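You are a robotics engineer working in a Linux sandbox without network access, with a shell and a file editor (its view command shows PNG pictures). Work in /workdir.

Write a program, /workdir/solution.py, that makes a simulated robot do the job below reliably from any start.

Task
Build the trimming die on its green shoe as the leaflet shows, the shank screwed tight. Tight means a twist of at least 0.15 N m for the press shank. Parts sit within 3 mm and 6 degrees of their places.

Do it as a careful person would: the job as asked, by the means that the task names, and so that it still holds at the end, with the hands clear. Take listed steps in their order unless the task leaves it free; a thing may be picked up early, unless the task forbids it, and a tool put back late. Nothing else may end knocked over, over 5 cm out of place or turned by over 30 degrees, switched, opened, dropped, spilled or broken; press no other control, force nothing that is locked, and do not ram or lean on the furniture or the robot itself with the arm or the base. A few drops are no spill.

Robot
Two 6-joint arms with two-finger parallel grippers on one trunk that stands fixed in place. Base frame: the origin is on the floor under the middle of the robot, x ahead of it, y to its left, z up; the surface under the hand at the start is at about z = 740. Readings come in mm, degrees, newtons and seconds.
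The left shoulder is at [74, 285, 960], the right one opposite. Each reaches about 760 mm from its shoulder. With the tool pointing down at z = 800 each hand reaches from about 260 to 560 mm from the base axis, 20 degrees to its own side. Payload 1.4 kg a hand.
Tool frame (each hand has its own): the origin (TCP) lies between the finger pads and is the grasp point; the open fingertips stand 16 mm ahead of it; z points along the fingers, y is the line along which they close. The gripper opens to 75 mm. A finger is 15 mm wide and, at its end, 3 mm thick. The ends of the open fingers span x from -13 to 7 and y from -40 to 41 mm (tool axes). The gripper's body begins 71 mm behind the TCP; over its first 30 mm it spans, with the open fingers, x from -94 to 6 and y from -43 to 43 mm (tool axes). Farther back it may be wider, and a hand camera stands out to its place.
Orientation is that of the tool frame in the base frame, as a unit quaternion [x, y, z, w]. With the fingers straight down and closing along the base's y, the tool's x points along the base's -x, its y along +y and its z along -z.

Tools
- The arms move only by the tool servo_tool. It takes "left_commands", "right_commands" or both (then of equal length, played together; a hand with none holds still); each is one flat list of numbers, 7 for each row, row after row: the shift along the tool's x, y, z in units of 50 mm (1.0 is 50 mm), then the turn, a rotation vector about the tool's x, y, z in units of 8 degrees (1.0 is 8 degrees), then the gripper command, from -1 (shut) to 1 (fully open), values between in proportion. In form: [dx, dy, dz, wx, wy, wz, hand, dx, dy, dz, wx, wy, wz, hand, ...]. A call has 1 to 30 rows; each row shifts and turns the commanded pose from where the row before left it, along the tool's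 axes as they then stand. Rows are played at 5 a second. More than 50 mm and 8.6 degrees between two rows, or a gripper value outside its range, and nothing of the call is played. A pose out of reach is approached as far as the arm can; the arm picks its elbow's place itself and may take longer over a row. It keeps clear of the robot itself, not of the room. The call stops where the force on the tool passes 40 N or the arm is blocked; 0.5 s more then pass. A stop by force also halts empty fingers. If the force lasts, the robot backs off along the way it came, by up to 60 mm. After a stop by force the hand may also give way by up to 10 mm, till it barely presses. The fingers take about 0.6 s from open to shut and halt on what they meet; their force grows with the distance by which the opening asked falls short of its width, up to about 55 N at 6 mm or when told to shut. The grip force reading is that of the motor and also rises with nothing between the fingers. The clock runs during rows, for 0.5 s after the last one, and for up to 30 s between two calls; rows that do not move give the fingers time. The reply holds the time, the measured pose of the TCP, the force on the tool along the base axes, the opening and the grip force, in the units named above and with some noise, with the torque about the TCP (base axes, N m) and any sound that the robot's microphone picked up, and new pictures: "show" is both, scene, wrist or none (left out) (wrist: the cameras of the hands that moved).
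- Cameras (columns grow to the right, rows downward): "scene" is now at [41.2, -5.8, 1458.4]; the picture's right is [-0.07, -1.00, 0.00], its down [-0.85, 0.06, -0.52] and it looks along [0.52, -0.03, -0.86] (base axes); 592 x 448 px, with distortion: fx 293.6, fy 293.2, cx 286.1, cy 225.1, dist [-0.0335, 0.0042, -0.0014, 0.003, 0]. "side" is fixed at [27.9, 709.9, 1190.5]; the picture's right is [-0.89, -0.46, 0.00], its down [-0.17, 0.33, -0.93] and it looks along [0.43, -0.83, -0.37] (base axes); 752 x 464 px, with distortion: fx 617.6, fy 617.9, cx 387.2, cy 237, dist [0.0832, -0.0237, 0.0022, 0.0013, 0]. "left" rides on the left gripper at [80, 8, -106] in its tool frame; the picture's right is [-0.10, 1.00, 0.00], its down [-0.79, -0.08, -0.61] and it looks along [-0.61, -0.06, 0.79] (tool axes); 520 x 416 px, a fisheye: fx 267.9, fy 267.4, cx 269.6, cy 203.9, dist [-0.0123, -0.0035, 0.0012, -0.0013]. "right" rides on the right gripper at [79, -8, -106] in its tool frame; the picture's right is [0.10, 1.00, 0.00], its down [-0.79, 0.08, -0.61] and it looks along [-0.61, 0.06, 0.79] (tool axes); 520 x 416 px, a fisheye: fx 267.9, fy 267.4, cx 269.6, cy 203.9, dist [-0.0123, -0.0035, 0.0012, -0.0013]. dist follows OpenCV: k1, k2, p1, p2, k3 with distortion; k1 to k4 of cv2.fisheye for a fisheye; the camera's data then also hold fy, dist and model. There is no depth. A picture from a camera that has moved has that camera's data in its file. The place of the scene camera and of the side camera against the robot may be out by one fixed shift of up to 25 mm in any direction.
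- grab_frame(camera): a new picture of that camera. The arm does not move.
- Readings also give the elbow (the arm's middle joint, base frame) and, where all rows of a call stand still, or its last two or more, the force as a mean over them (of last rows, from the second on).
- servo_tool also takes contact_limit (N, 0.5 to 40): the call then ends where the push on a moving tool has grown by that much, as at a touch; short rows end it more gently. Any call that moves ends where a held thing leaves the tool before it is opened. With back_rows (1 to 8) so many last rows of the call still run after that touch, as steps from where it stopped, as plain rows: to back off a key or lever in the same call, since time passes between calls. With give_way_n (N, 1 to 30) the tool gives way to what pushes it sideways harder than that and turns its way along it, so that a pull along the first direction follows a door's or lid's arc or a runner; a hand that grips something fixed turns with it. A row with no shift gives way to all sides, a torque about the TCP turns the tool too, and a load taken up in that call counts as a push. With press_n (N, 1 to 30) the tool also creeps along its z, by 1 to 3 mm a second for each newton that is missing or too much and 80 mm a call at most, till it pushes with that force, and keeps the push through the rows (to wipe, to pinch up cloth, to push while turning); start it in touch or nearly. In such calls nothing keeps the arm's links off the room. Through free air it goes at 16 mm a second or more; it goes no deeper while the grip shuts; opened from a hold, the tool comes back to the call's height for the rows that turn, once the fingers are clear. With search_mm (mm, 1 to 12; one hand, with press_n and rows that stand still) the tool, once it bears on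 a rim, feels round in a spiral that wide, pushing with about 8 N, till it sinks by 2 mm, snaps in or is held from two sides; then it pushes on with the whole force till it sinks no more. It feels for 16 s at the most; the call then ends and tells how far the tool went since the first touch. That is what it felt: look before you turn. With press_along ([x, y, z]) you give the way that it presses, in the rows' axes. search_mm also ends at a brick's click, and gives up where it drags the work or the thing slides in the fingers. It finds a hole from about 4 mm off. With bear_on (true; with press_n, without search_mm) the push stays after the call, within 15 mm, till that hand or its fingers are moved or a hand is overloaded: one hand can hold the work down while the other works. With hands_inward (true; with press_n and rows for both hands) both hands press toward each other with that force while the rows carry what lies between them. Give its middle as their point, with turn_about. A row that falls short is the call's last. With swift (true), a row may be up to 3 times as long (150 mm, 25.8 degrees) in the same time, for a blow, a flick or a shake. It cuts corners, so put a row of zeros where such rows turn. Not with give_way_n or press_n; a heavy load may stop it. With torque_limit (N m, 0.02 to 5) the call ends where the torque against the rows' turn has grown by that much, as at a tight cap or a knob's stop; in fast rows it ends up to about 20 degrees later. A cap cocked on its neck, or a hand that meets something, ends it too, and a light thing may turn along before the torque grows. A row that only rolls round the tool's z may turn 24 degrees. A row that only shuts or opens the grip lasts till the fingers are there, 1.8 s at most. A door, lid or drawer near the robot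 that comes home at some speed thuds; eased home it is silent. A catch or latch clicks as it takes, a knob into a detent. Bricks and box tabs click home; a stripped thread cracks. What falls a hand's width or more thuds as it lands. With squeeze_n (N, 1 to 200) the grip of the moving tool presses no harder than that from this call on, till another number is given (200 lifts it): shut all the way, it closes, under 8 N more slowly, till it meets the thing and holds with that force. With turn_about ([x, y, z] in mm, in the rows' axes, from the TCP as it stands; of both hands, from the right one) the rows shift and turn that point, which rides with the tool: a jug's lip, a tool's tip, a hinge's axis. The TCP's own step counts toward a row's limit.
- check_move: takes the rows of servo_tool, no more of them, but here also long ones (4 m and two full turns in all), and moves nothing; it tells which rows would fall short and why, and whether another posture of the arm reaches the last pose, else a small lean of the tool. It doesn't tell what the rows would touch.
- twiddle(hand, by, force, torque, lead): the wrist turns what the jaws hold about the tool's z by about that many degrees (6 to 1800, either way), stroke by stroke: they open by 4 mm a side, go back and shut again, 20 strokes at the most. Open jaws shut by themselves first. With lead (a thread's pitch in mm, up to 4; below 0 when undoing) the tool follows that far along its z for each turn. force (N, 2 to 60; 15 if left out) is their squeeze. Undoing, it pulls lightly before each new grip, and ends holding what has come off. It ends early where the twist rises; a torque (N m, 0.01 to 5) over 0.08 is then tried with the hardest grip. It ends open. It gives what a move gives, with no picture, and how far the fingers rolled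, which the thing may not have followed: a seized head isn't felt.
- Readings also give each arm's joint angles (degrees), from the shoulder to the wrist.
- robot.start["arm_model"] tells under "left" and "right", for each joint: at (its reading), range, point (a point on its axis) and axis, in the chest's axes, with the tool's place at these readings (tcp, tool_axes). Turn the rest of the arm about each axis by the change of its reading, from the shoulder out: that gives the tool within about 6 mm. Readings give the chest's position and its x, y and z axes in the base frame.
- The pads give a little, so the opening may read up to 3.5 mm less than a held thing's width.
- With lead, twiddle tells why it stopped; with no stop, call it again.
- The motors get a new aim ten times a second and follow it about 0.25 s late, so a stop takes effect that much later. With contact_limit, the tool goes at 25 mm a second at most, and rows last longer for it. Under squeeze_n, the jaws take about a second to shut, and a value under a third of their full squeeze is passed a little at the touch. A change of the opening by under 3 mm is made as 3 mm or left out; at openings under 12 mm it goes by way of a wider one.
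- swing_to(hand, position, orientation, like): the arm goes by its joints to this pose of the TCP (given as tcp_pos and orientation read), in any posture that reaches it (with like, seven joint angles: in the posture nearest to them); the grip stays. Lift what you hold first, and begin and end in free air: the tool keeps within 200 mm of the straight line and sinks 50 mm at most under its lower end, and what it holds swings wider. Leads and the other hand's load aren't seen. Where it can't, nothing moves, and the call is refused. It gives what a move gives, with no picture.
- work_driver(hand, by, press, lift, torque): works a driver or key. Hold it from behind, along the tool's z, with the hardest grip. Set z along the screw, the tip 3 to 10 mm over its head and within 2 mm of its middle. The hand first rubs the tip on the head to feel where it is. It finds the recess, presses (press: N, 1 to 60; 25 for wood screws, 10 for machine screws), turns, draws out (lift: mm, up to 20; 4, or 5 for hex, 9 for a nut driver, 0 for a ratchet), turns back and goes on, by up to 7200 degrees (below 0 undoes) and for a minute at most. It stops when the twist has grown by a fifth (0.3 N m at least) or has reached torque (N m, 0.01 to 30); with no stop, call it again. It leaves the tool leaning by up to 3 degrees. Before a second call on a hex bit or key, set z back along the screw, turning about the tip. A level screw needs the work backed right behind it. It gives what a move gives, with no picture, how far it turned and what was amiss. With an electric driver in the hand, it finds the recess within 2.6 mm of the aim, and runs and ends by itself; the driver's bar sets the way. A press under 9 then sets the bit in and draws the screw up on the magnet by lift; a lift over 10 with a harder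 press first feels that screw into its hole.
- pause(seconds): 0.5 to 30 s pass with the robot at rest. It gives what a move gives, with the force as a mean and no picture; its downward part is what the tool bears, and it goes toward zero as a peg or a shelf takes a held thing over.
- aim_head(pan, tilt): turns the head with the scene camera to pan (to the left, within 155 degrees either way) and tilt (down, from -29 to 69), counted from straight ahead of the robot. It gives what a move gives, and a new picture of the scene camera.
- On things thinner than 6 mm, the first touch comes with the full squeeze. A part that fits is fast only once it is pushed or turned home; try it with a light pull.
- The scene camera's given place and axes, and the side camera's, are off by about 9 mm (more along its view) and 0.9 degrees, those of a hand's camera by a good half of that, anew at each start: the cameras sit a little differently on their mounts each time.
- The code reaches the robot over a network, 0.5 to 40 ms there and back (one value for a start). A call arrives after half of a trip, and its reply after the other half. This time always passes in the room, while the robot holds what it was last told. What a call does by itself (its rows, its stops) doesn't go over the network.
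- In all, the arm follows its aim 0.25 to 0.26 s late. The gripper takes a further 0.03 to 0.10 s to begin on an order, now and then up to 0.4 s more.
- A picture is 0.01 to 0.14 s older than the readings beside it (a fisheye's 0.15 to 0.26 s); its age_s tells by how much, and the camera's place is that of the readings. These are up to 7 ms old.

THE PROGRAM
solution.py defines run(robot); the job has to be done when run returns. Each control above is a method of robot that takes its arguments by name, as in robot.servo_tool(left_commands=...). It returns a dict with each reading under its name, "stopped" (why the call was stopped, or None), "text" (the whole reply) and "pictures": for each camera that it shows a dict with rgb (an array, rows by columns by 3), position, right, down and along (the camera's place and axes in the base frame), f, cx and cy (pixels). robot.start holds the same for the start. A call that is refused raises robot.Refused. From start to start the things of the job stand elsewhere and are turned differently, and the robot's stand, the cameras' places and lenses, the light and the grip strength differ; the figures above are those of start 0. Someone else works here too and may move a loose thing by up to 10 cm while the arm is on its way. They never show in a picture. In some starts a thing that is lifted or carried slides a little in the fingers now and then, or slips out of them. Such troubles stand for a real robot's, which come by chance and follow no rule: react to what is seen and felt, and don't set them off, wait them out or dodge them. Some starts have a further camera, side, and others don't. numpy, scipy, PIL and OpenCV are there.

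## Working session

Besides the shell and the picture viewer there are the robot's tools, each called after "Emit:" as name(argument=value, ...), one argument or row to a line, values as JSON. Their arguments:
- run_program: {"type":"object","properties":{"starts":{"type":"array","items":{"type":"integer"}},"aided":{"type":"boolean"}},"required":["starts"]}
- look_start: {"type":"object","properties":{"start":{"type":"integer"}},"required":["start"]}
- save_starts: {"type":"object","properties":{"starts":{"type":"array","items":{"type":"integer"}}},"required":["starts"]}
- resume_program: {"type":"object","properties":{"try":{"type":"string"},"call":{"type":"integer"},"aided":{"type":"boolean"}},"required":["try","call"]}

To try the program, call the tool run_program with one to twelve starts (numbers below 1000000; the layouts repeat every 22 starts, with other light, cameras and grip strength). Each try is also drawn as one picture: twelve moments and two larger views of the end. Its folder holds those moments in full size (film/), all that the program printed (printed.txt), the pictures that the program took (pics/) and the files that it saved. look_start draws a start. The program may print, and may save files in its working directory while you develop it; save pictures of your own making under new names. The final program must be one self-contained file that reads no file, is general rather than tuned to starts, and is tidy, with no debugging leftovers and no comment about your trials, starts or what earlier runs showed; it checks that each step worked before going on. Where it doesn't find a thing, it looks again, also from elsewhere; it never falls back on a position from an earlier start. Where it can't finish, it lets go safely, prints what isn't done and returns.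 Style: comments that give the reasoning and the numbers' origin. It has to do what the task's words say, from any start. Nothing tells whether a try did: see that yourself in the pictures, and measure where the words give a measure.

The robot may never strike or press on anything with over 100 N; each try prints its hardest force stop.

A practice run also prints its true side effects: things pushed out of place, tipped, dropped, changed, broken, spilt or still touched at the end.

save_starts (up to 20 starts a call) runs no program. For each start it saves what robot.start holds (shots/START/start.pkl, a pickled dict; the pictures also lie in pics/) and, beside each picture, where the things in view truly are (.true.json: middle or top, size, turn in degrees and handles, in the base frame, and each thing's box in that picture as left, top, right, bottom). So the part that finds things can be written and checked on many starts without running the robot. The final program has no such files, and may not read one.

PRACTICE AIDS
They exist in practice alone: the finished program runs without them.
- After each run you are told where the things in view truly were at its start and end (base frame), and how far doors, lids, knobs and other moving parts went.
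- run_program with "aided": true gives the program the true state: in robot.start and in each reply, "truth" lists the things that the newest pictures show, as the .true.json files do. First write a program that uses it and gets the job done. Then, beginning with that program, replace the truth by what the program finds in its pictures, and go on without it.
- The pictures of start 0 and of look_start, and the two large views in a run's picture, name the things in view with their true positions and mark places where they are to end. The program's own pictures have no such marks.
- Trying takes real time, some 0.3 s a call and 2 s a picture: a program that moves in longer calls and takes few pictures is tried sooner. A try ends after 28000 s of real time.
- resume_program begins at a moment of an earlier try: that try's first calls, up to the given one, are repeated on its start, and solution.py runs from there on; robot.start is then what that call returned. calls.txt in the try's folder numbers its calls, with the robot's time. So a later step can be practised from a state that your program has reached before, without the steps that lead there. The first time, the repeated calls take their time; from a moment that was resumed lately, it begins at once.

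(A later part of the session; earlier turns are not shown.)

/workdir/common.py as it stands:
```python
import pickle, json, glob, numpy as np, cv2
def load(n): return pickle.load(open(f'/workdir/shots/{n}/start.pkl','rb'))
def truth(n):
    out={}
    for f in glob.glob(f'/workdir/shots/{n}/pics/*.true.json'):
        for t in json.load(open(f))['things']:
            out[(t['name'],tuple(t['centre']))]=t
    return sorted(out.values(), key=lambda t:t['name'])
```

View /workdir/tmp/a.png

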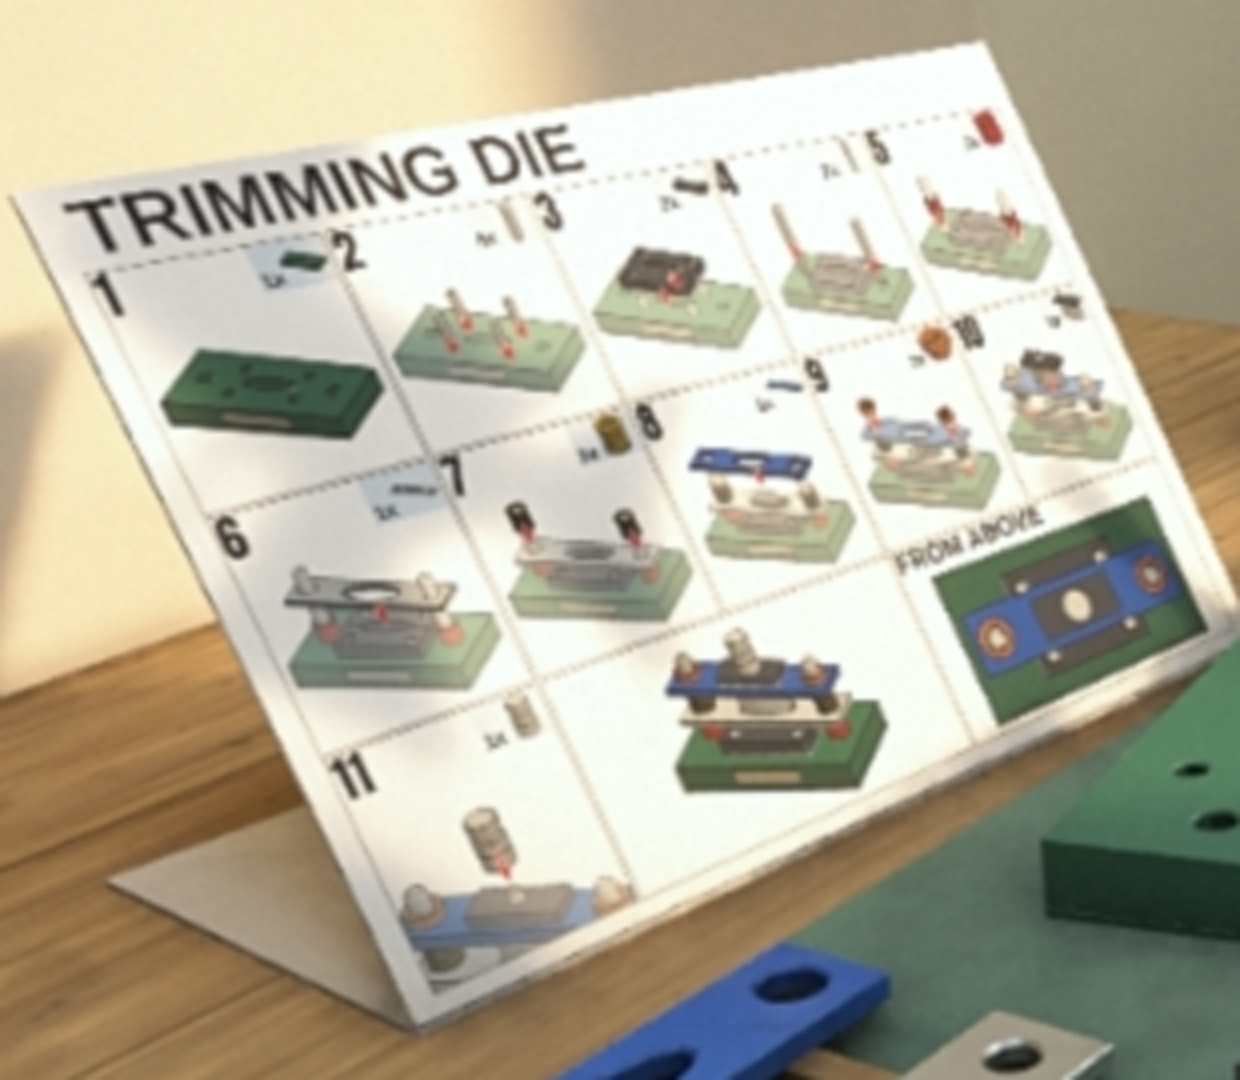

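```bash
cd /workdir; python3 -c "
from common import *
import collections
for n in range(6,22):
    print('---',n, ' | '.join('%s %d,%d,%d y%d t%d'%(t['name'].split()[-1],*t['centre'],t['yaw'],t['tilt']) for t in truth(n)))
for g in range(4):
  ims=[]
  for n in range(g*6,g*6+6):
    im=load(n)['pictures']['side']['rgb'][:,:,::-1].copy(); cv2.putText(im,str(n),(10,30),0,1,(0,0,255),2); ims.append(im)
  cv2.imwrite(f'tmp/side{g}.png',np.vstack([np.hstack(ims[i:i+2]) for i in (0,2,4)]))
"
```

```text
--- 6 block 299,304,760 y-121 t15 | block 310,173,761 y-142 t0 | shoe 480,-20,768 y-90 t0 | spring 515,-456,753 y-173 t90 | spring 444,-356,766 y-99 t0 | pin 360,12,774 y-16 t0 | pin 289,-282,762 y147 t0 | pin 403,-36,774 y-145 t0 | pin 254,-254,762 y-127 t0 | bush 283,-408,755 y83 t90 | bush 276,22,749 y-32 t0 | pillar 546,-235,819 y-90 t0 | pillar 546,-335,819 y-90 t0 | collar 288,-121,752 y-80 t0 | collar 280,-77,752 y-15 t0 | plate 435,240,764 y-90 t0
--- 7 block 332,426,761 y76 t0 | block 295,268,758 y-108 t16 | shoe 480,80,768 y-90 t0 | spring 373,-121,766 y-23 t0 | spring 430,-377,754 y-2 t0 | pin 272,68,762 y38 t0 | pin 262,-160,762 y178 t0 | pin 339,-288,774 y-146 t0 | pin 385,-236,774 y23 t0 | bush 321,-338,753 y-4 t65 | bush 289,-56,749 y-54 t0 | pillar 546,-135,819 y-90 t0 | pillar 546,-235,819 y-90 t0 | collar 479,-310,764 y-1 t0 | collar 310,-226,764 y78 t0 | plate 435,340,764 y-90 t0
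--- 8 block 313,491,761 y173 t0 | block 296,216,759 y-130 t12 | shoe 480,130,768 y-90 t0 | spring 353,-145,766 y50 t0 | spring 383,-260,766 y-123 t0 | pin 455,-226,774 y-44 t0 | pin 617,-198,762 y-55 t0 | pin 278,-125,762 y72 t0 | pin 565,-33,774 y-157 t0 | bush 308,9,761 y104 t0 | bush 474,-280,753 y-163 t65 | pillar 546,-85,819 y-90 t0 | pillar 546,-185,819 y-90 t0 | collar 272,-167,752 y-163 t0 | collar 360,-70,764 y-146 t0 | plate 435,390,764 y-90 t0
--- 9 block 282,290,756 y106 t13 | block 309,122,761 y27 t0 | shoe 514,-66,768 y89 t0 | spring 502,-434,754 y114 t0 | spring 596,-400,754 y-157 t0 | pin 405,-47,774 y-174 t0 | pin 348,-171,774 y163 t0 | pin 317,-155,774 y-151 t0 | pin 278,-238,762 y-37 t0 | bush 281,28,749 y143 t0 | bush 343,-102,761 y-174 t0 | pillar 546,-235,819 y-90 t0 | pillar 546,-335,819 y-90 t0 | collar 335,-412,764 y107 t0 | collar 329,-248,764 y-128 t0 | plate 435,240,764 y-90 t0
--- 10 block 308,370,761 y167 t0 | block 379,149,761 y-100 t0 | shoe 480,80,768 y-90 t0 | spring 426,-245,766 y11 t0 | spring 459,-319,766 y89 t0 | pin 592,-160,762 y-161 t0 | pin 508,-71,774 y-16 t0 | pin 620,-192,762 y76 t0 | pin 330,-54,774 y-26 t0 | bush 362,-318,761 y-55 t0 | bush 279,158,749 y139 t0 | pillar 546,-135,819 y-90 t0 | pillar 546,-235,819 y-90 t0 | collar 417,-66,764 y-27 t0 | collar 348,-249,764 y-179 t0 | plate 435,340,764 y-90 t0
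--- 11 block 337,301,761 y93 t0 | block 361,95,761 y101 t0 | shoe 473,59,768 y99 t0 | spring 364,-403,754 y-81 t0 | spring 353,-203,766 y-115 t0 | pin 569,-28,774 y-45 t0 | pin 263,-197,762 y37 t0 | pin 376,-348,774 y-125 t0 | pin 313,-311,774 y99 t0 | bush 280,44,749 y76 t0 | bush 271,116,749 y170 t0 | pillar 546,-185,819 y-90 t0 | pillar 546,-285,819 y-90 t0 | collar 604,-247,752 y52 t0 | collar 287,-235,752 y78 t0 | plate 435,290,764 y-90 t0
--- 12 block 334,83,756 y-73 t13 | block 365,408,761 y-71 t0 | shoe 530,30,768 y-90 t0 | spring 551,-400,754 y174 t0 | spring 428,-325,766 y110 t0 | pin 447,-110,774 y-33 t0 | pin 604,-383,762 y-19 t0 | pin 570,-110,774 y177 t0 | pin 328,-318,762 y-26 t0 | bush 320,-7,749 y155 t0 | bush 382,-351,761 y-93 t0 | pillar 596,-185,819 y-90 t0 | pillar 596,-285,819 y-90 t0 | collar 522,-109,764 y57 t0 | collar 362,-138,764 y-98 t0 | plate 485,290,764 y-90 t0
--- 13 block 316,392,761 y-95 t0 | block 310,229,761 y-29 t0 | shoe 480,30,768 y-90 t0 | spring 352,-71,766 y-12 t0 | spring 337,-391,754 y35 t0 | pin 386,-122,774 y107 t0 | pin 277,-265,762 y-36 t0 | pin 272,-343,762 y178 t0 | pin 394,11,774 y74 t0 | bush 310,0,761 y-16 t0 | bush 430,-345,761 y-105 t0 | pillar 546,-185,819 y-90 t0 | pillar 546,-285,819 y-90 t0 | collar 273,-308,752 y78 t0 | collar 443,-274,764 y-144 t0 | plate 435,290,764 y-90 t0
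--- 14 block 301,398,761 y-148 t13 | block 338,253,761 y-57 t0 | shoe 483,63,768 y83 t0 | spring 415,-293,766 y43 t0 | spring 266,-151,754 y47 t0 | pin 262,93,762 y78 t0 | pin 430,-220,774 y-96 t0 | pin 362,-300,774 y115 t0 | pin 258,-213,762 y65 t0 | bush 426,-168,761 y-96 t0 | bush 352,-184,761 y-52 t0 | pillar 549,-124,819 y-89 t0 | pillar 550,-224,819 y-89 t0 | collar 290,45,752 y-143 t0 | collar 367,159,764 y81 t0 | plate 433,349,764 y-89 t0
--- 15 block 327,247,761 y-162 t0 | block 421,335,759 y-180 t39 | shoe 480,-70,768 y-90 t0 | spring 613,-312,754 y-82 t0 | spring 472,-496,753 y-174 t90 | pin 428,-291,774 y-167 t0 | pin 576,-493,746 y6 t90 | pin 322,-163,774 y-2 t0 | pin 607,-358,762 y-46 t0 | bush 274,-362,749 y69 t0 | bush 359,-378,761 y67 t0 | pillar 546,-285,819 y-90 t0 | pillar 546,-385,819 y-90 t0 | collar 279,-96,752 y107 t0 | collar 393,29,764 y134 t0 | plate 435,190,764 y-90 t0
--- 16 block 450,260,761 y-90 t0 | block 415,32,761 y-169 t0 | shoe 580,-70,768 y-90 t0 | spring 418,-142,766 y-177 t0 | spring 699,-320,754 y145 t0 | pin 382,-396,762 y145 t0 | pin 370,-279,762 y166 t0 | pin 739,-363,762 y-96 t0 | pin 481,-214,774 y147 t0 | bush 663,-101,761 y179 t0 | bush 503,-410,761 y106 t0 | pillar 646,-285,819 y-90 t0 | pillar 646,-385,819 y-90 t0 | collar 431,-324,764 y-114 t0 | collar 413,-435,764 y-150 t0 | plate 535,190,764 y-90 t0
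--- 17 block 381,310,761 y111 t0 | block 343,182,758 y68 t14 | shoe 530,-20,768 y-90 t0 | spring 323,-115,754 y-16 t0 | spring 478,-307,766 y-27 t0 | pin 305,29,762 y47 t0 | pin 488,-328,758 y-95 t90 | pin 387,-109,774 y8 t0 | pin 443,-121,774 y-44 t0 | bush 371,-390,761 y156 t0 | bush 687,-303,749 y-86 t0 | pillar 596,-235,819 y-90 t0 | pillar 596,-335,819 y-90 t0 | collar 365,-198,764 y-125 t0 | collar 574,-155,764 y156 t0 | plate 485,240,764 y-90 t0
--- 18 block 306,378,761 y-121 t0 | block 301,230,761 y176 t0 | shoe 473,59,768 y-90 t0 | spring 337,-358,754 y-107 t0 | spring 626,-326,754 y-79 t0 | pin 330,34,774 y-38 t0 | pin 596,-261,762 y-172 t0 | pin 561,-44,774 y-86 t0 | pin 273,-161,746 y87 t90 | bush 468,-329,761 y-84 t0 | bush 369,40,761 y100 t0 | pillar 540,-156,819 y-90 t0 | pillar 540,-256,819 y-90 t0 | collar 318,97,764 y-10 t0 | collar 430,-214,764 y119 t0 | plate 427,319,764 y-90 t0
--- 19 block 306,352,757 y-44 t10 | block 320,210,761 y92 t0 | shoe 483,-89,768 y71 t0 | spring 568,-463,766 y171 t0 | spring 282,-386,754 y-15 t0 | pin 352,-477,762 y63 t0 | pin 310,-269,774 y171 t0 | pin 397,-330,774 y-1 t0 | pin 594,-408,762 y81 t0 | bush 432,-513,749 y165 t180 | bush 362,-276,761 y5 t0 | pillar 546,-285,819 y-90 t0 | pillar 546,-385,819 y-90 t0 | collar 339,-52,764 y-53 t0 | collar 335,-408,764 y-125 t0 | plate 435,190,764 y-90 t0
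--- 20 block 363,380,761 y-81 t0 | block 344,180,761 y162 t0 | shoe 481,39,768 y-90 t0 | spring 262,-207,754 y145 t0 | spring 638,-327,754 y-25 t0 | pin 544,-112,774 y-128 t0 | pin 598,-297,746 y91 t90 | pin 276,-68,762 y-46 t0 | pin 336,-124,774 y51 t0 | bush 569,-373,750 y127 t8 | bush 477,-413,749 y107 t0 | pillar 547,-176,819 y-90 t0 | pillar 547,-276,819 y-90 t0 | collar 333,80,764 y54 t0 | collar 430,-139,764 y33 t0 | plate 436,299,764 y-90 t0
--- 21 block 440,546,757 y-165 t15 | block 332,378,756 y72 t12 | shoe 530,130,768 y-90 t0 | spring 649,-128,754 y-31 t0 | spring 479,-291,754 y-64 t0 | pin 330,-207,746 y90 t90 | pin 490,-11,774 y-103 t0 | pin 434,-186,774 y153 t0 | bush 430,220,761 y45 t0 | bush 362,-248,761 y37 t0 | pillar 596,-85,819 y-90 t0 | pillar 596,-185,819 y-90 t0 | plate 575,390,765 y-90 t0 | collar 362,64,764 y21 t0 | collar 615,-12,764 y-80 t0 | plate 485,390,764 y-90 t0
```

View /workdir/tmp/side0.png

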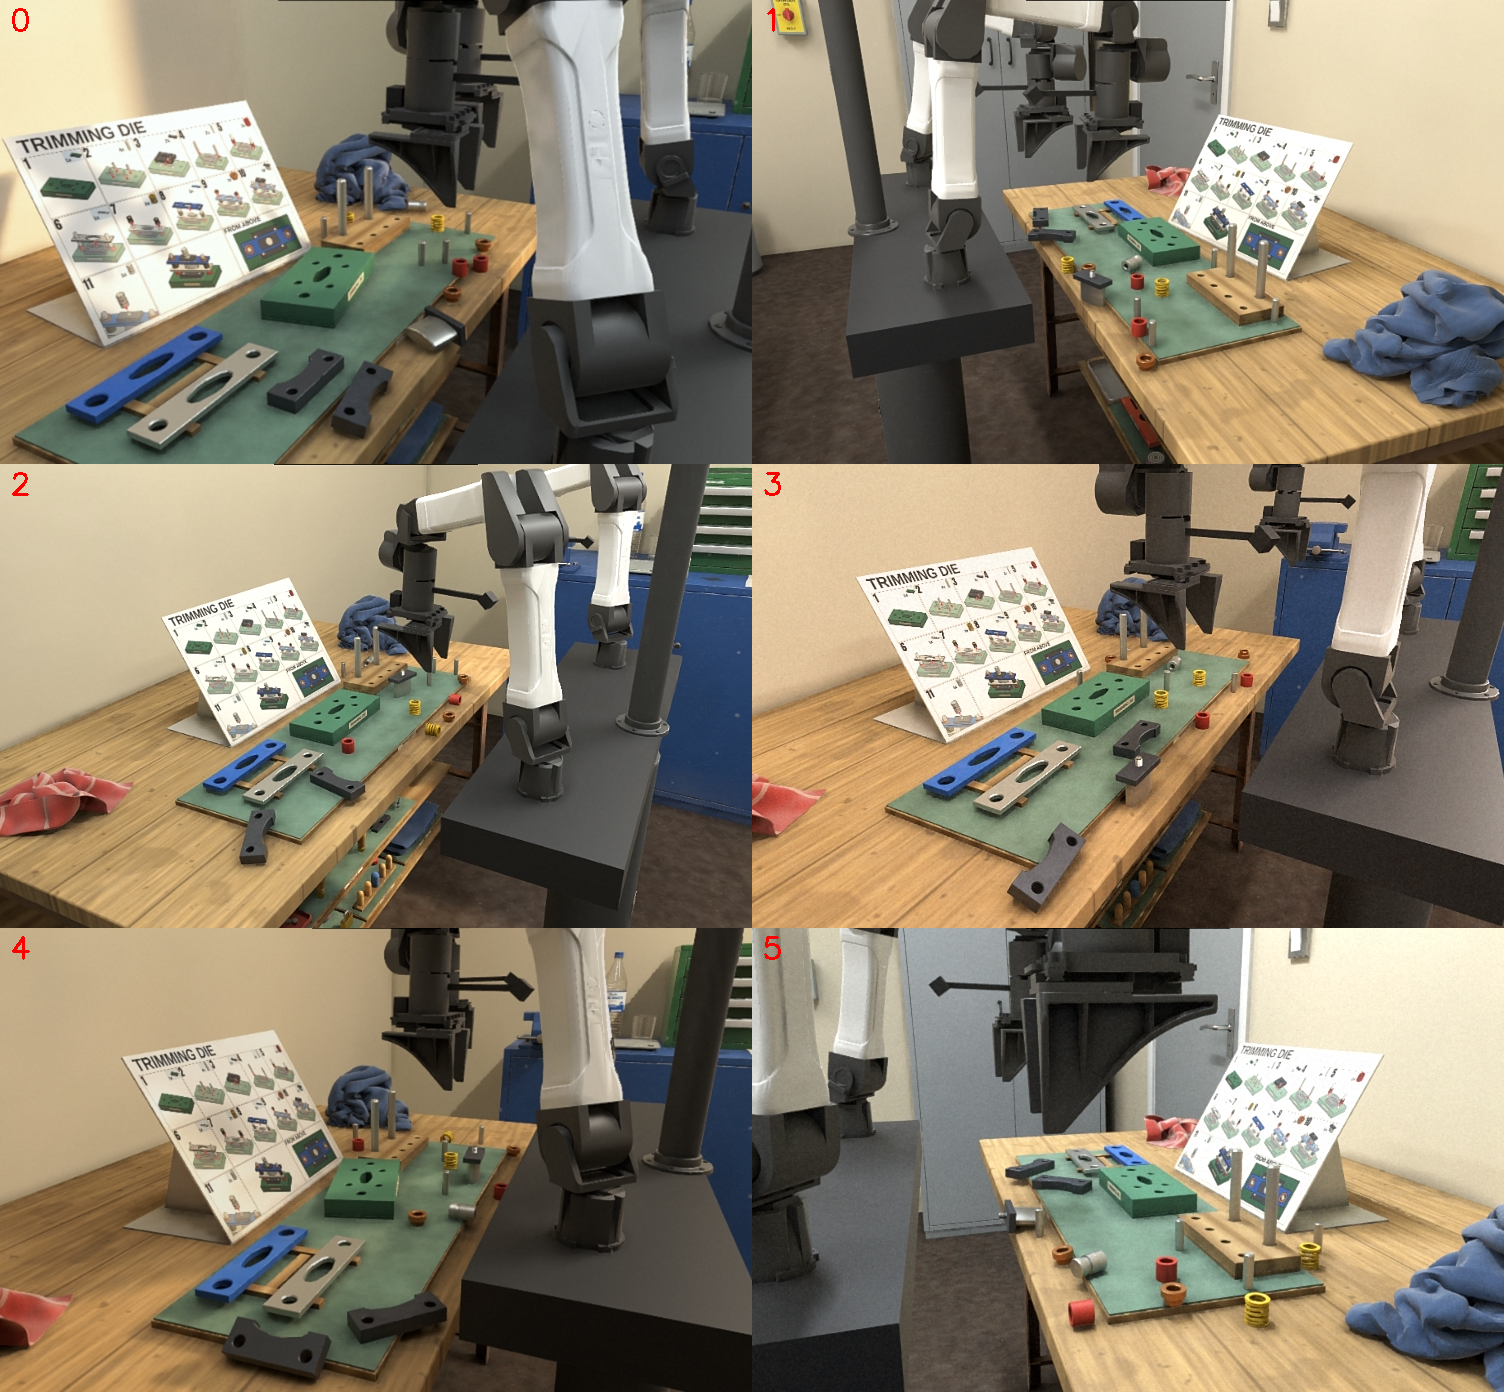

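View /workdir/tmp/side1.png

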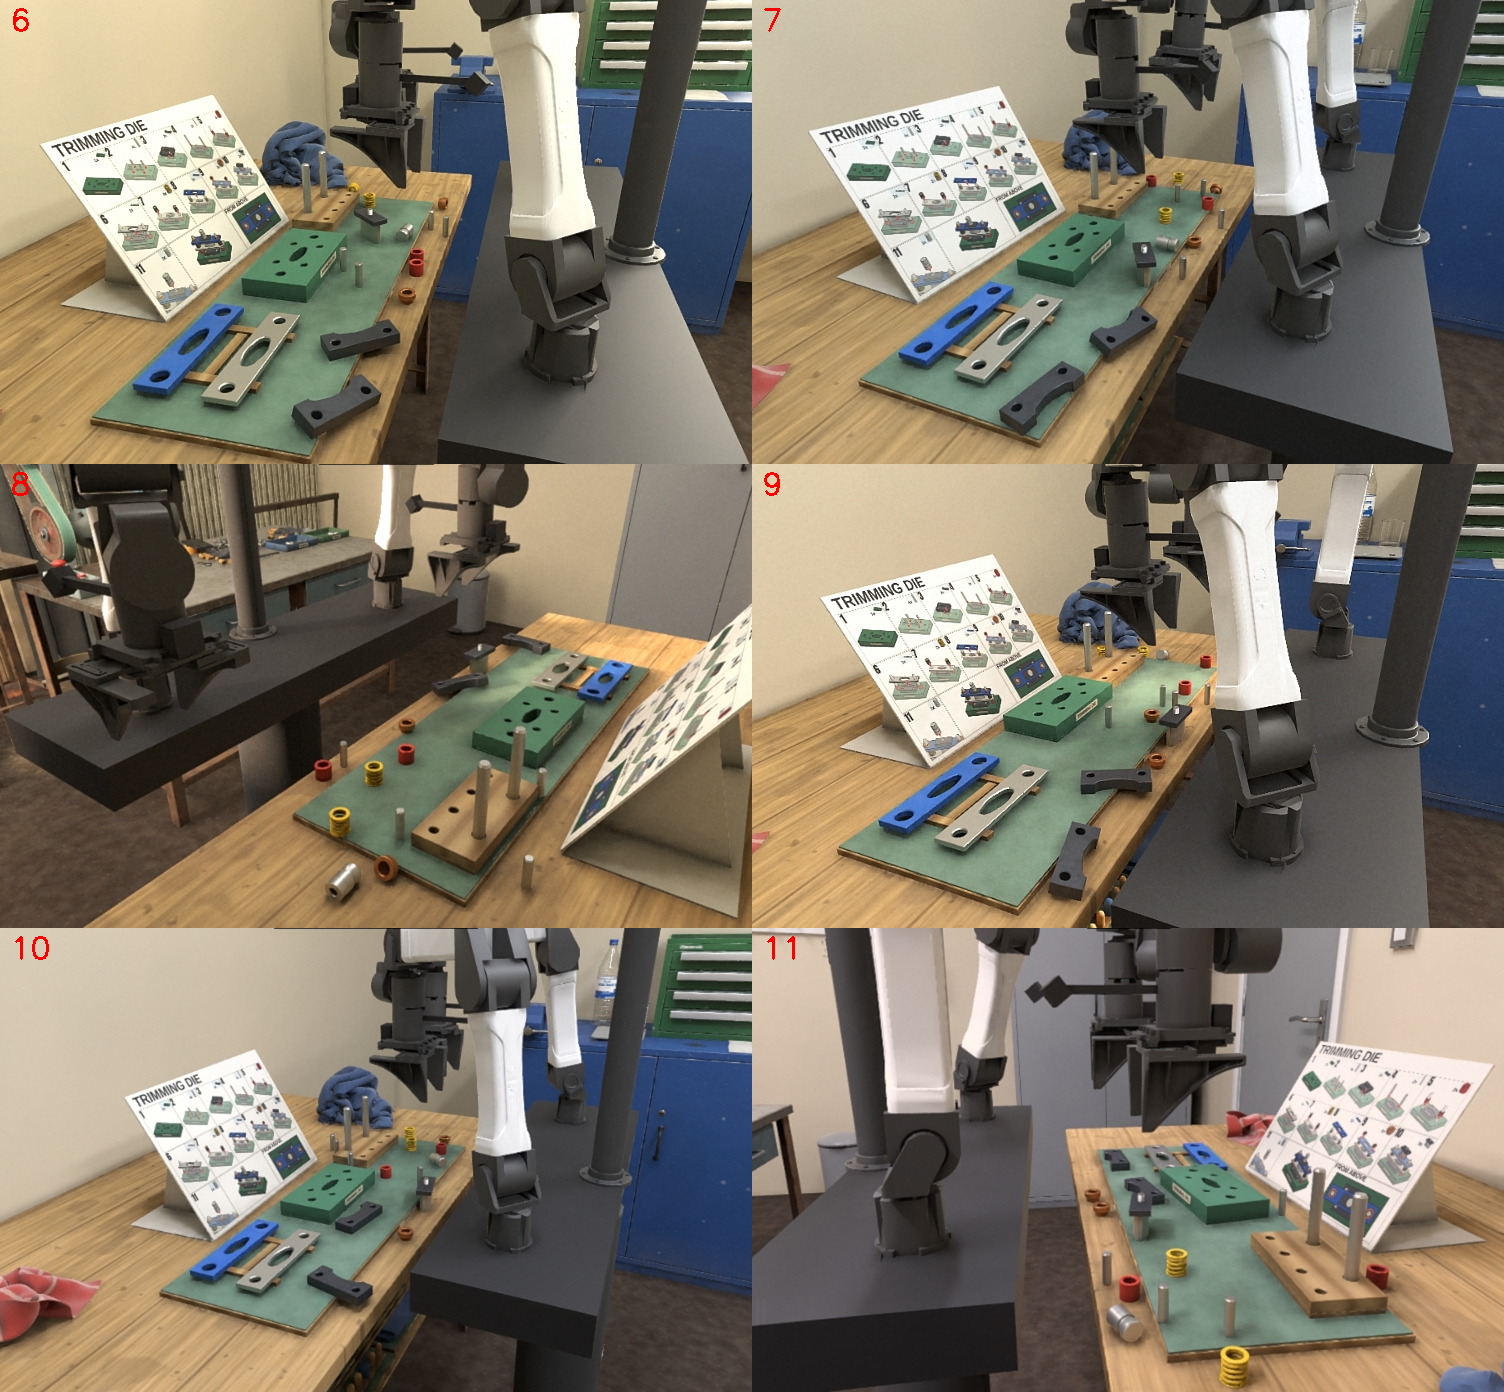

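View /workdir/tmp/side2.png

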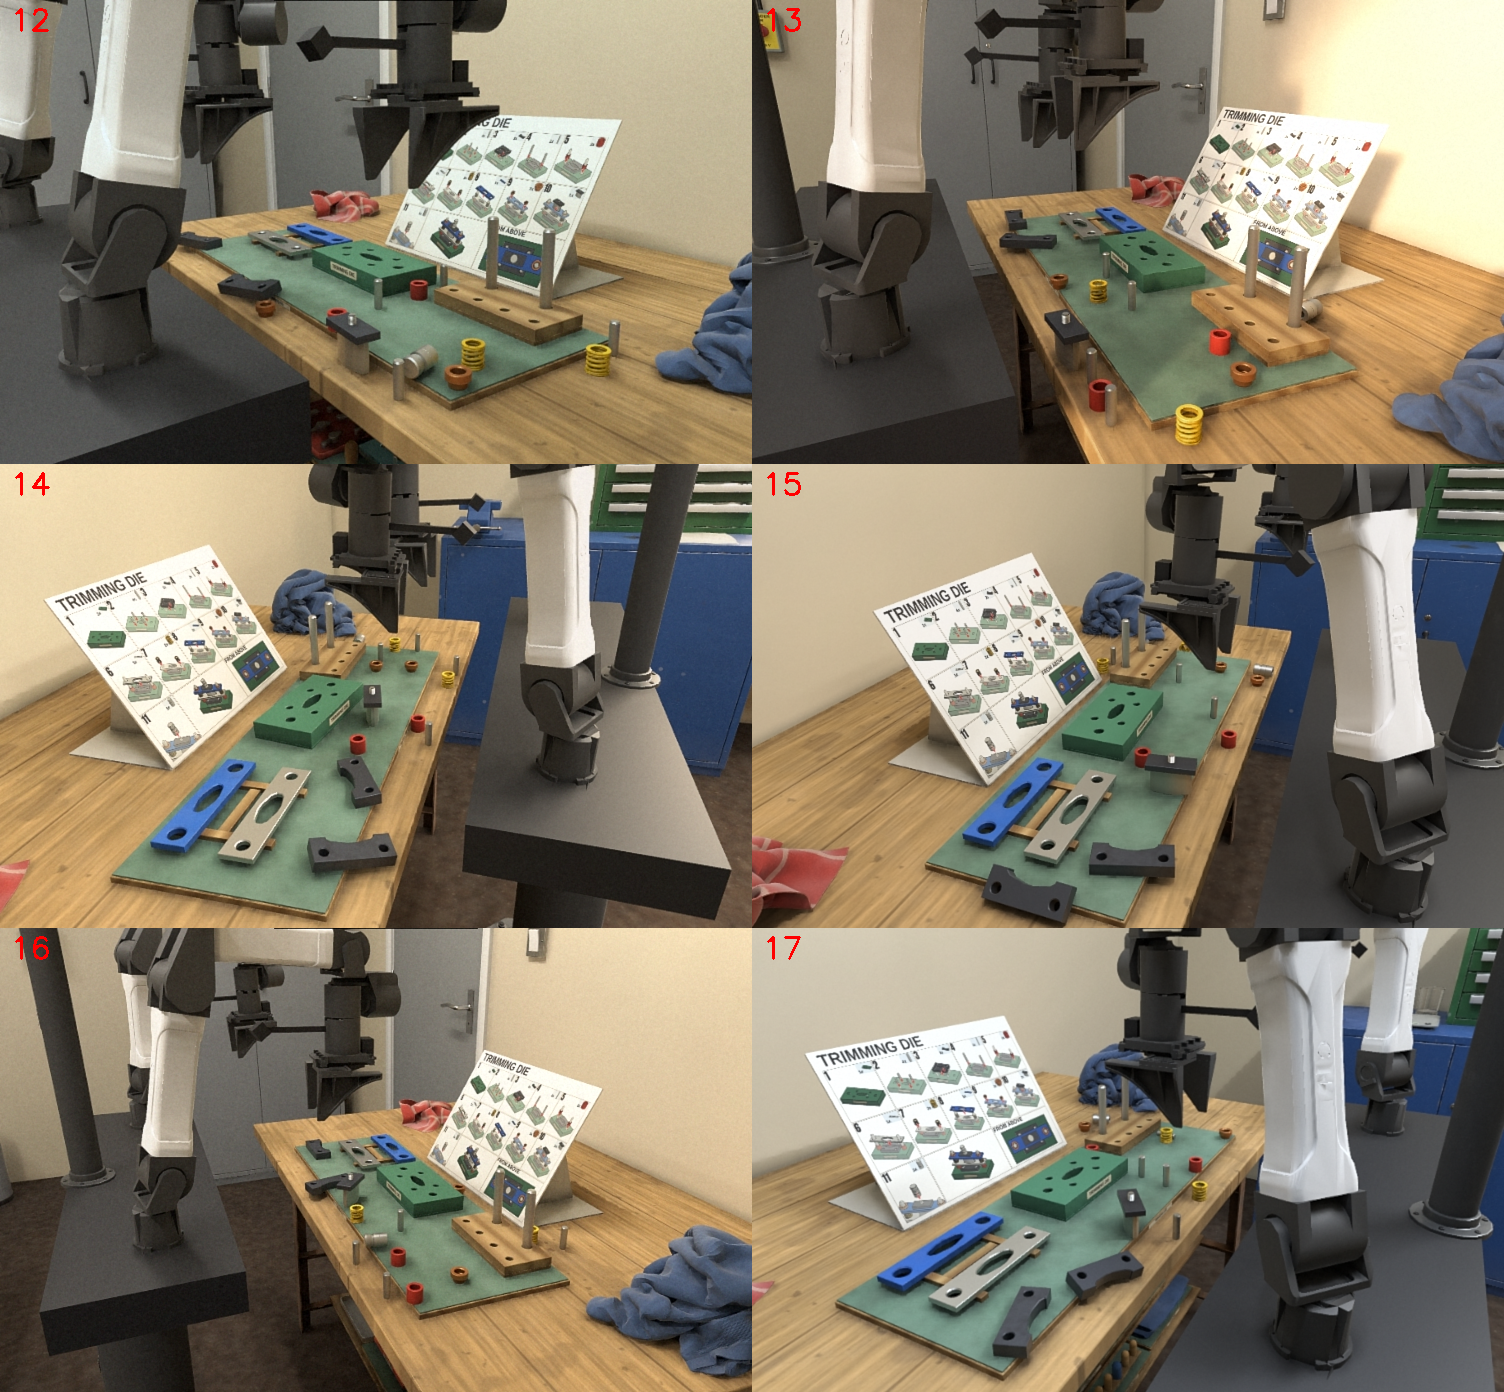

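View /workdir/tmp/side3.png

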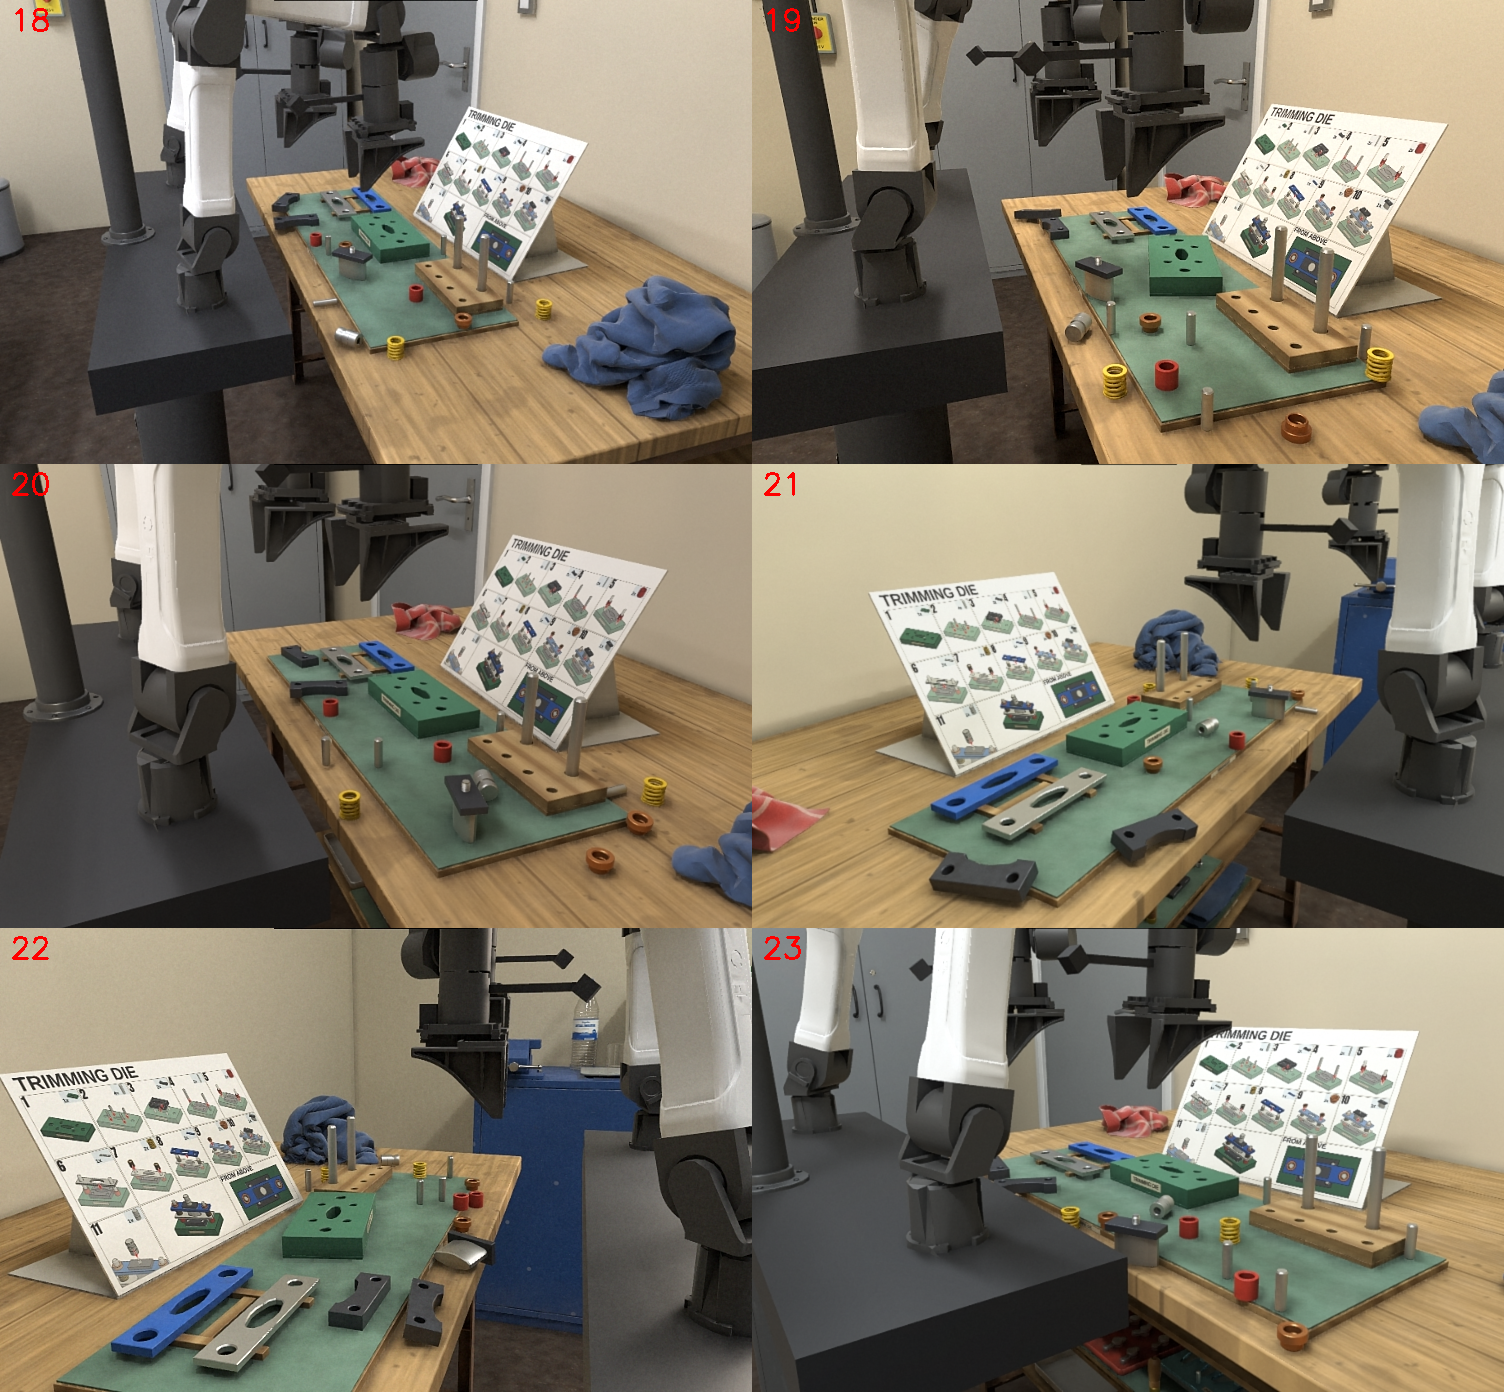

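```bash
cd /workdir; cat > solution.py <<'E'
import time, os, sys, pickle
def run(robot):
    print(os.getcwd(), sys.version, os.cpu_count())
    print([m for m in dir(robot) if not m.startswith('__')])
    print(robot.start.keys())
    for t in robot.start.get('truth',[]): print(t)
    t=time.time()
    r=robot.servo_tool(left_commands=[0,1,-0.3,0,0,0,1]*8, right_commands=[0,-0.6,-0.3,0,0,0,1]*8)
    print(time.time()-t, r['text'], r.keys())
    t=time.time()
    r=robot.grab_frame(camera='scene'); print(time.time()-t, r['text'], r.keys())
    for t in r.get('truth',[]): print(t)
    t=time.time()
    r=robot.grab_frame(camera='right'); print(time.time()-t, r['text'])
    t=time.time()
    r=robot.check_move(right_commands=[-6,0,0,0,0,0,1]); print(time.time()-t, r)
    t=time.time()
    r=robot.pause(seconds=0.5); print(time.time()-t, r)
E
pip list 2>/dev/null; which gcc g++ cc clang
```

```text
which: no gcc in (/usr/local/sbin:/usr/local/bin:/usr/sbin:/usr/bin:/sbin:/bin)
which: no g++ in (/usr/local/sbin:/usr/local/bin:/usr/sbin:/usr/bin:/sbin:/bin)
which: no cc in (/usr/local/sbin:/usr/local/bin:/usr/sbin:/usr/bin:/sbin:/bin)
which: no clang in (/usr/local/sbin:/usr/local/bin:/usr/sbin:/usr/bin:/sbin:/bin)
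```

Emit:
run_program(
  starts=[0],
  aided=true,
)

```text
start 0: the program crashed; ended at 0 s after 1 calls; force stops 0; side effects: none; picture: runs/003_start0/film.png
truly, at the start (base frame, mm): die shoe middle [521.0, -49.0, 768.0], turned 103.0 degrees; dowel pin middle [428.0, -220.0, 774.0], turned 47.0 degrees; dowel pin middle [395.0, -249.0, 774.0], turned 66.0 degrees; dowel pin middle [412.0, -405.0, 774.0], turned -108.0 degrees; dowel pin middle [664.0, -276.0, 762.0], turned -28.0 degrees; die block middle [328.0, 163.0, 755.0], turned 101.0 degrees; guide pillar middle [596.0, -235.0, 819.0], turned -90.0 degrees; stop collar middle [356.0, -216.0, 764.0], turned 90.0 degrees; die spring middle [472.0, -395.0, 766.0], turned 113.0 degrees; guide bush middle [356.0, -335.0, 761.0], turned 171.0 degrees; die block middle [400.0, 170.0, 761.0], turned -90.0 degrees; guide pillar middle [596.0, -335.0, 819.0], turned -90.0 degrees; stop collar middle [339.0, -273.0, 752.0], turned 60.0 degrees; die spring middle [656.0, -353.0, 754.0], turned -126.0 degrees; guide bush middle [340.0, -143.0, 749.0], turned -45.0 degrees; stripper plate middle [485.0, 240.0, 764.0], turned -90.0 degrees
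truly, at the end (base frame, mm): die shoe middle [521.0, -49.0, 768.0], turned 103.0 degrees; dowel pin middle [428.0, -220.0, 774.0], turned 47.0 degrees; dowel pin middle [395.0, -249.0, 774.0], turned 66.0 degrees; dowel pin middle [412.0, -405.0, 774.0], turned -108.0 degrees; dowel pin middle [664.0, -276.0, 762.0], turned -28.0 degrees; die block middle [328.0, 163.0, 755.0], turned 101.0 degrees; guide pillar middle [596.0, -235.0, 819.0], turned -90.0 degrees; stop collar middle [356.0, -216.0, 764.0], turned 90.0 degrees; die spring middle [472.0, -395.0, 766.0], turned 113.0 degrees; guide bush middle [356.0, -335.0, 761.0], turned 171.0 degrees; die block middle [400.0, 170.0, 761.0], turned -90.0 degrees; guide pillar middle [596.0, -335.0, 819.0], turned -90.0 degrees; stop collar middle [339.0, -273.0, 752.0], turned 60.0 degrees; die spring middle [656.0, -353.0, 754.0], turned -126.0 degrees; guide bush middle [340.0, -143.0, 749.0], turned -45.0 degrees; stripper plate middle [485.0, 240.0, 764.0], turned -90.0 degrees
, 'foot_top_z': [752.0, 796.0]}
{'name': 'dowel pin', 'centre': [412.0, -405.0, 774.0], 'size': [12.0, 12.0, 44.0], 'yaw': -108.0, 'tilt': 0, 'foot_top_z': [752.0, 796.0]}
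{'name': 'dowel pin', 'centre': [664.0, -276.0, 762.0], 'size': [12.0, 12.0, 44.0], 'yaw': -28.0, 'tilt': 0, 'foot_top_z': [740.0, 784.0]}
{'name': 'die block', 'centre': [328.0, 163.0, 755.0], 'size': [104.0, 39.0, 18.0], 'yaw': 101.0, 'tilt': 13, 'foot_top_z': [740.0, 770.0]}
{'name': 'guide pillar', 'centre': [596.0, -235.0, 819.0], 'size': [16.0, 16.0, 122.0], 'yaw': -90.0, 'tilt': 0, 'foot_top_z': [758.0, 880.0]}
{'name': 'stop collar', 'centre': [356.0, -216.0, 764.0], 'size': [26.0, 26.0, 24.0], 'yaw': 90.0, 'tilt': 0, 'foot_top_z': [752.0, 776.0]}
{'name': 'die spring', 'centre': [472.0, -395.0, 766.0], 'size': [27.0, 27.0, 28.0], 'yaw': 113.0, 'tilt': 0, 'foot_top_z': [752.0, 780.0]}
{'name': 'guide bush', 'centre': [356.0, -335.0, 761.0], 'size': [29.0, 29.0, 18.0], 'yaw': 171.0, 'tilt': 0, 'foot_top_z': [752.0, 770.0]}
{'name': 'die block', 'centre': [400.0, 170.0, 761.0], 'size': [104.0, 39.0, 18.0], 'yaw': -90.0, 'tilt': 0, 'foot_top_z': [752.0, 770.0]}
{'name': 'guide pillar', 'centre': [596.0, -335.0, 819.0], 'size': [16.0, 16.0, 122.0], 'yaw': -90.0, 'tilt': 0, 'foot_top_z': [758.0, 880.0]}
{'name': 'stop collar', 'centre': [339.0, -273.0, 752.0], 'size': [26.0, 26.0, 24.0], 'yaw': 60.0, 'tilt': 0, 'foot_top_z': [740.0, 764.0]}
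{'name': 'die spring', 'centre': [656.0, -353.0, 754.0], 'size': [27.0, 27.0, 28.0], 'yaw': -126.0, 'tilt': 0, 'foot_top_z': [740.0, 768.0]}
{'name': 'guide bush', 'centre': [340.0, -143.0, 749.0], 'size': [29.0, 29.0, 18.0], 'yaw': -45.0, 'tilt': 0, 'foot_top_z': [740.0, 758.0]}
{'name': 'stripper plate', 'centre': [485.0, 240.0, 764.0], 'size': [192.0, 46.0, 8.0], 'yaw': -90.0, 'tilt': 0, 'foot_top_z': [760.0, 768.0]}
Traceback (most recent call last):
  File "solution.py", line 8, in run
    r=robot.servo_tool(left_commands=[0,1,-0.3,0,0,0,1]*8, right_commands=[0,-0.6,-0.3,0,0,0,1]*8)
Refused: row 1 steps farther than a row can; nothing moved
```

```bash
cd /workdir; sed -i 's/\[0,1,-0.3,0,0,0,1\]/[0,0.9,-0.3,0,0,0,1]/; s/for t in robot.start.get(.truth.,\[\]): print(t)/pass/; s/for t in r.get(.truth.,\[\]): print(t)/print([t["name"] for t in r.get("truth",[])])/' solution.py; head -20 runs/003_start0/printed.txt | cut -c1-600; ls -R runs/003_start0 | head -40
```

```text
/workdir/runs/003_start0 3.13.15 (main, Aug  5 2026, 12:25:43) [GCC 15.3.0] 2
['Refused', '_answer', '_n', 'start']
dict_keys(['stopped', 'text', 'clock', 'left_tcp_pos', 'left_orientation', 'left_ft_force', 'left_torque', 'left_finger_gap', 'left_finger_force', 'left_joint angles', 'left_elbow', 'right_tcp_pos', 'right_orientation', 'right_ft_force', 'right_torque', 'right_finger_gap', 'right_finger_force', 'right_joint angles', 'right_elbow', 'chest position', 'chest axes', 'head pan, tilt', 'truth', 'pictures', 'arm_model'])
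{'name': 'die shoe', 'centre': [521.0, -49.0, 768.0], 'size': [210.0, 110.0, 32.0], 'yaw': 103.0, 'tilt': 0, 'foot_top_z': [752.0, 784.0]}
{'name': 'dowel pin', 'centre': [428.0, -220.0, 774.0], 'size': [12.0, 12.0, 44.0], 'yaw': 47.0, 'tilt': 0, 'foot_top_z': [752.0, 796.0]}
{'name': 'dowel pin', 'centre': [395.0, -249.0, 774.0], 'size': [12.0, 12.0, 44.0], 'yaw': 66.0, 'tilt': 0, 'foot_top_z': [752.0, 796.0]}
{'name': 'dowel pin', 'centre': [412.0, -405.0, 774.0], 'size': [12.0, 12.0, 44.0], 'yaw': -108.0, 'tilt': 0, 'foot_top_z': [752.0, 796.0]}
{'name': 'dowel pin', 'centre': [664.0, -276.0, 762.0], 'size': [12.0, 12.0, 44.0], 'yaw': -28.0, 'tilt': 0, 'foot_top_z': [740.0, 784.0]}
{'name': 'die block', 'centre': [328.0, 163.0, 755.0], 'size': [104.0, 39.0, 18.0], 'yaw': 101.0, 'tilt': 13, 'foot_top_z': [740.0, 770.0]}
{'name': 'guide pillar', 'centre': [596.0, -235.0, 819.0], 'size': [16.0, 16.0, 122.0], 'yaw': -90.0, 'tilt': 0, 'foot_top_z': [758.0, 880.0]}
{'name': 'stop collar', 'centre': [356.0, -216.0, 764.0], 'size': [26.0, 26.0, 24.0], 'yaw': 90.0, 'tilt': 0, 'foot_top_z': [752.0, 776.0]}
{'name': 'die spring', 'centre': [472.0, -395.0, 766.0], 'size': [27.0, 27.0, 28.0], 'yaw': 113.0, 'tilt': 0, 'foot_top_z': [752.0, 780.0]}
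{'name': 'guide bush', 'centre': [356.0, -335.0, 761.0], 'size': [29.0, 29.0, 18.0], 'yaw': 171.0, 'tilt': 0, 'foot_top_z': [752.0, 770.0]}
{'name': 'die block', 'centre': [400.0, 170.0, 761.0], 'size': [104.0, 39.0, 18.0], 'yaw': -90.0, 'tilt': 0, 'foot_top_z': [752.0, 770.0]}
{'name': 'guide pillar', 'centre': [596.0, -335.0, 819.0], 'size': [16.0, 16.0, 122.0], 'yaw': -90.0, 'tilt': 0, 'foot_top_z': [758.0, 880.0]}
{'name': 'stop collar', 'centre': [339.0, -273.0, 752.0], 'size': [26.0, 26.0, 24.0], 'yaw': 60.0, 'tilt': 0, 'foot_top_z': [740.0, 764.0]}
{'name': 'die spring', 'centre': [656.0, -353.0, 754.0], 'size': [27.0, 27.0, 28.0], 'yaw': -126.0, 'tilt': 0, 'foot_top_z': [740.0, 768.0]}
{'name': 'guide bush', 'centre': [340.0, -143.0, 749.0], 'size': [29.0, 29.0, 18.0], 'yaw': -45.0, 'tilt': 0, 'foot_top_z': [740.0, 758.0]}
{'name': 'stripper plate', 'centre': [485.0, 240.0, 764.0], 'size': [192.0, 46.0, 8.0], 'yaw': -90.0, 'tilt': 0, 'foot_top_z': [760.0, 768.0]}
Traceback (most recent call last):
runs/003_start0:
film
film.png
pics
printed.txt
solution.py

runs/003_start0/film:
00_0s.png
01_0s.png
02_0s.png
03_0s.png
04_0s.png
05_0s.png
06_0s.png
07_0s.png
08_0s.png
09_0s.png
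10_0s.png
11_0s.png

runs/003_start0/pics:
000_left.json
000_left.png
000_right.json
000_right.png
000_scene.json
000_scene.png
000_side.json
000_side.png
```

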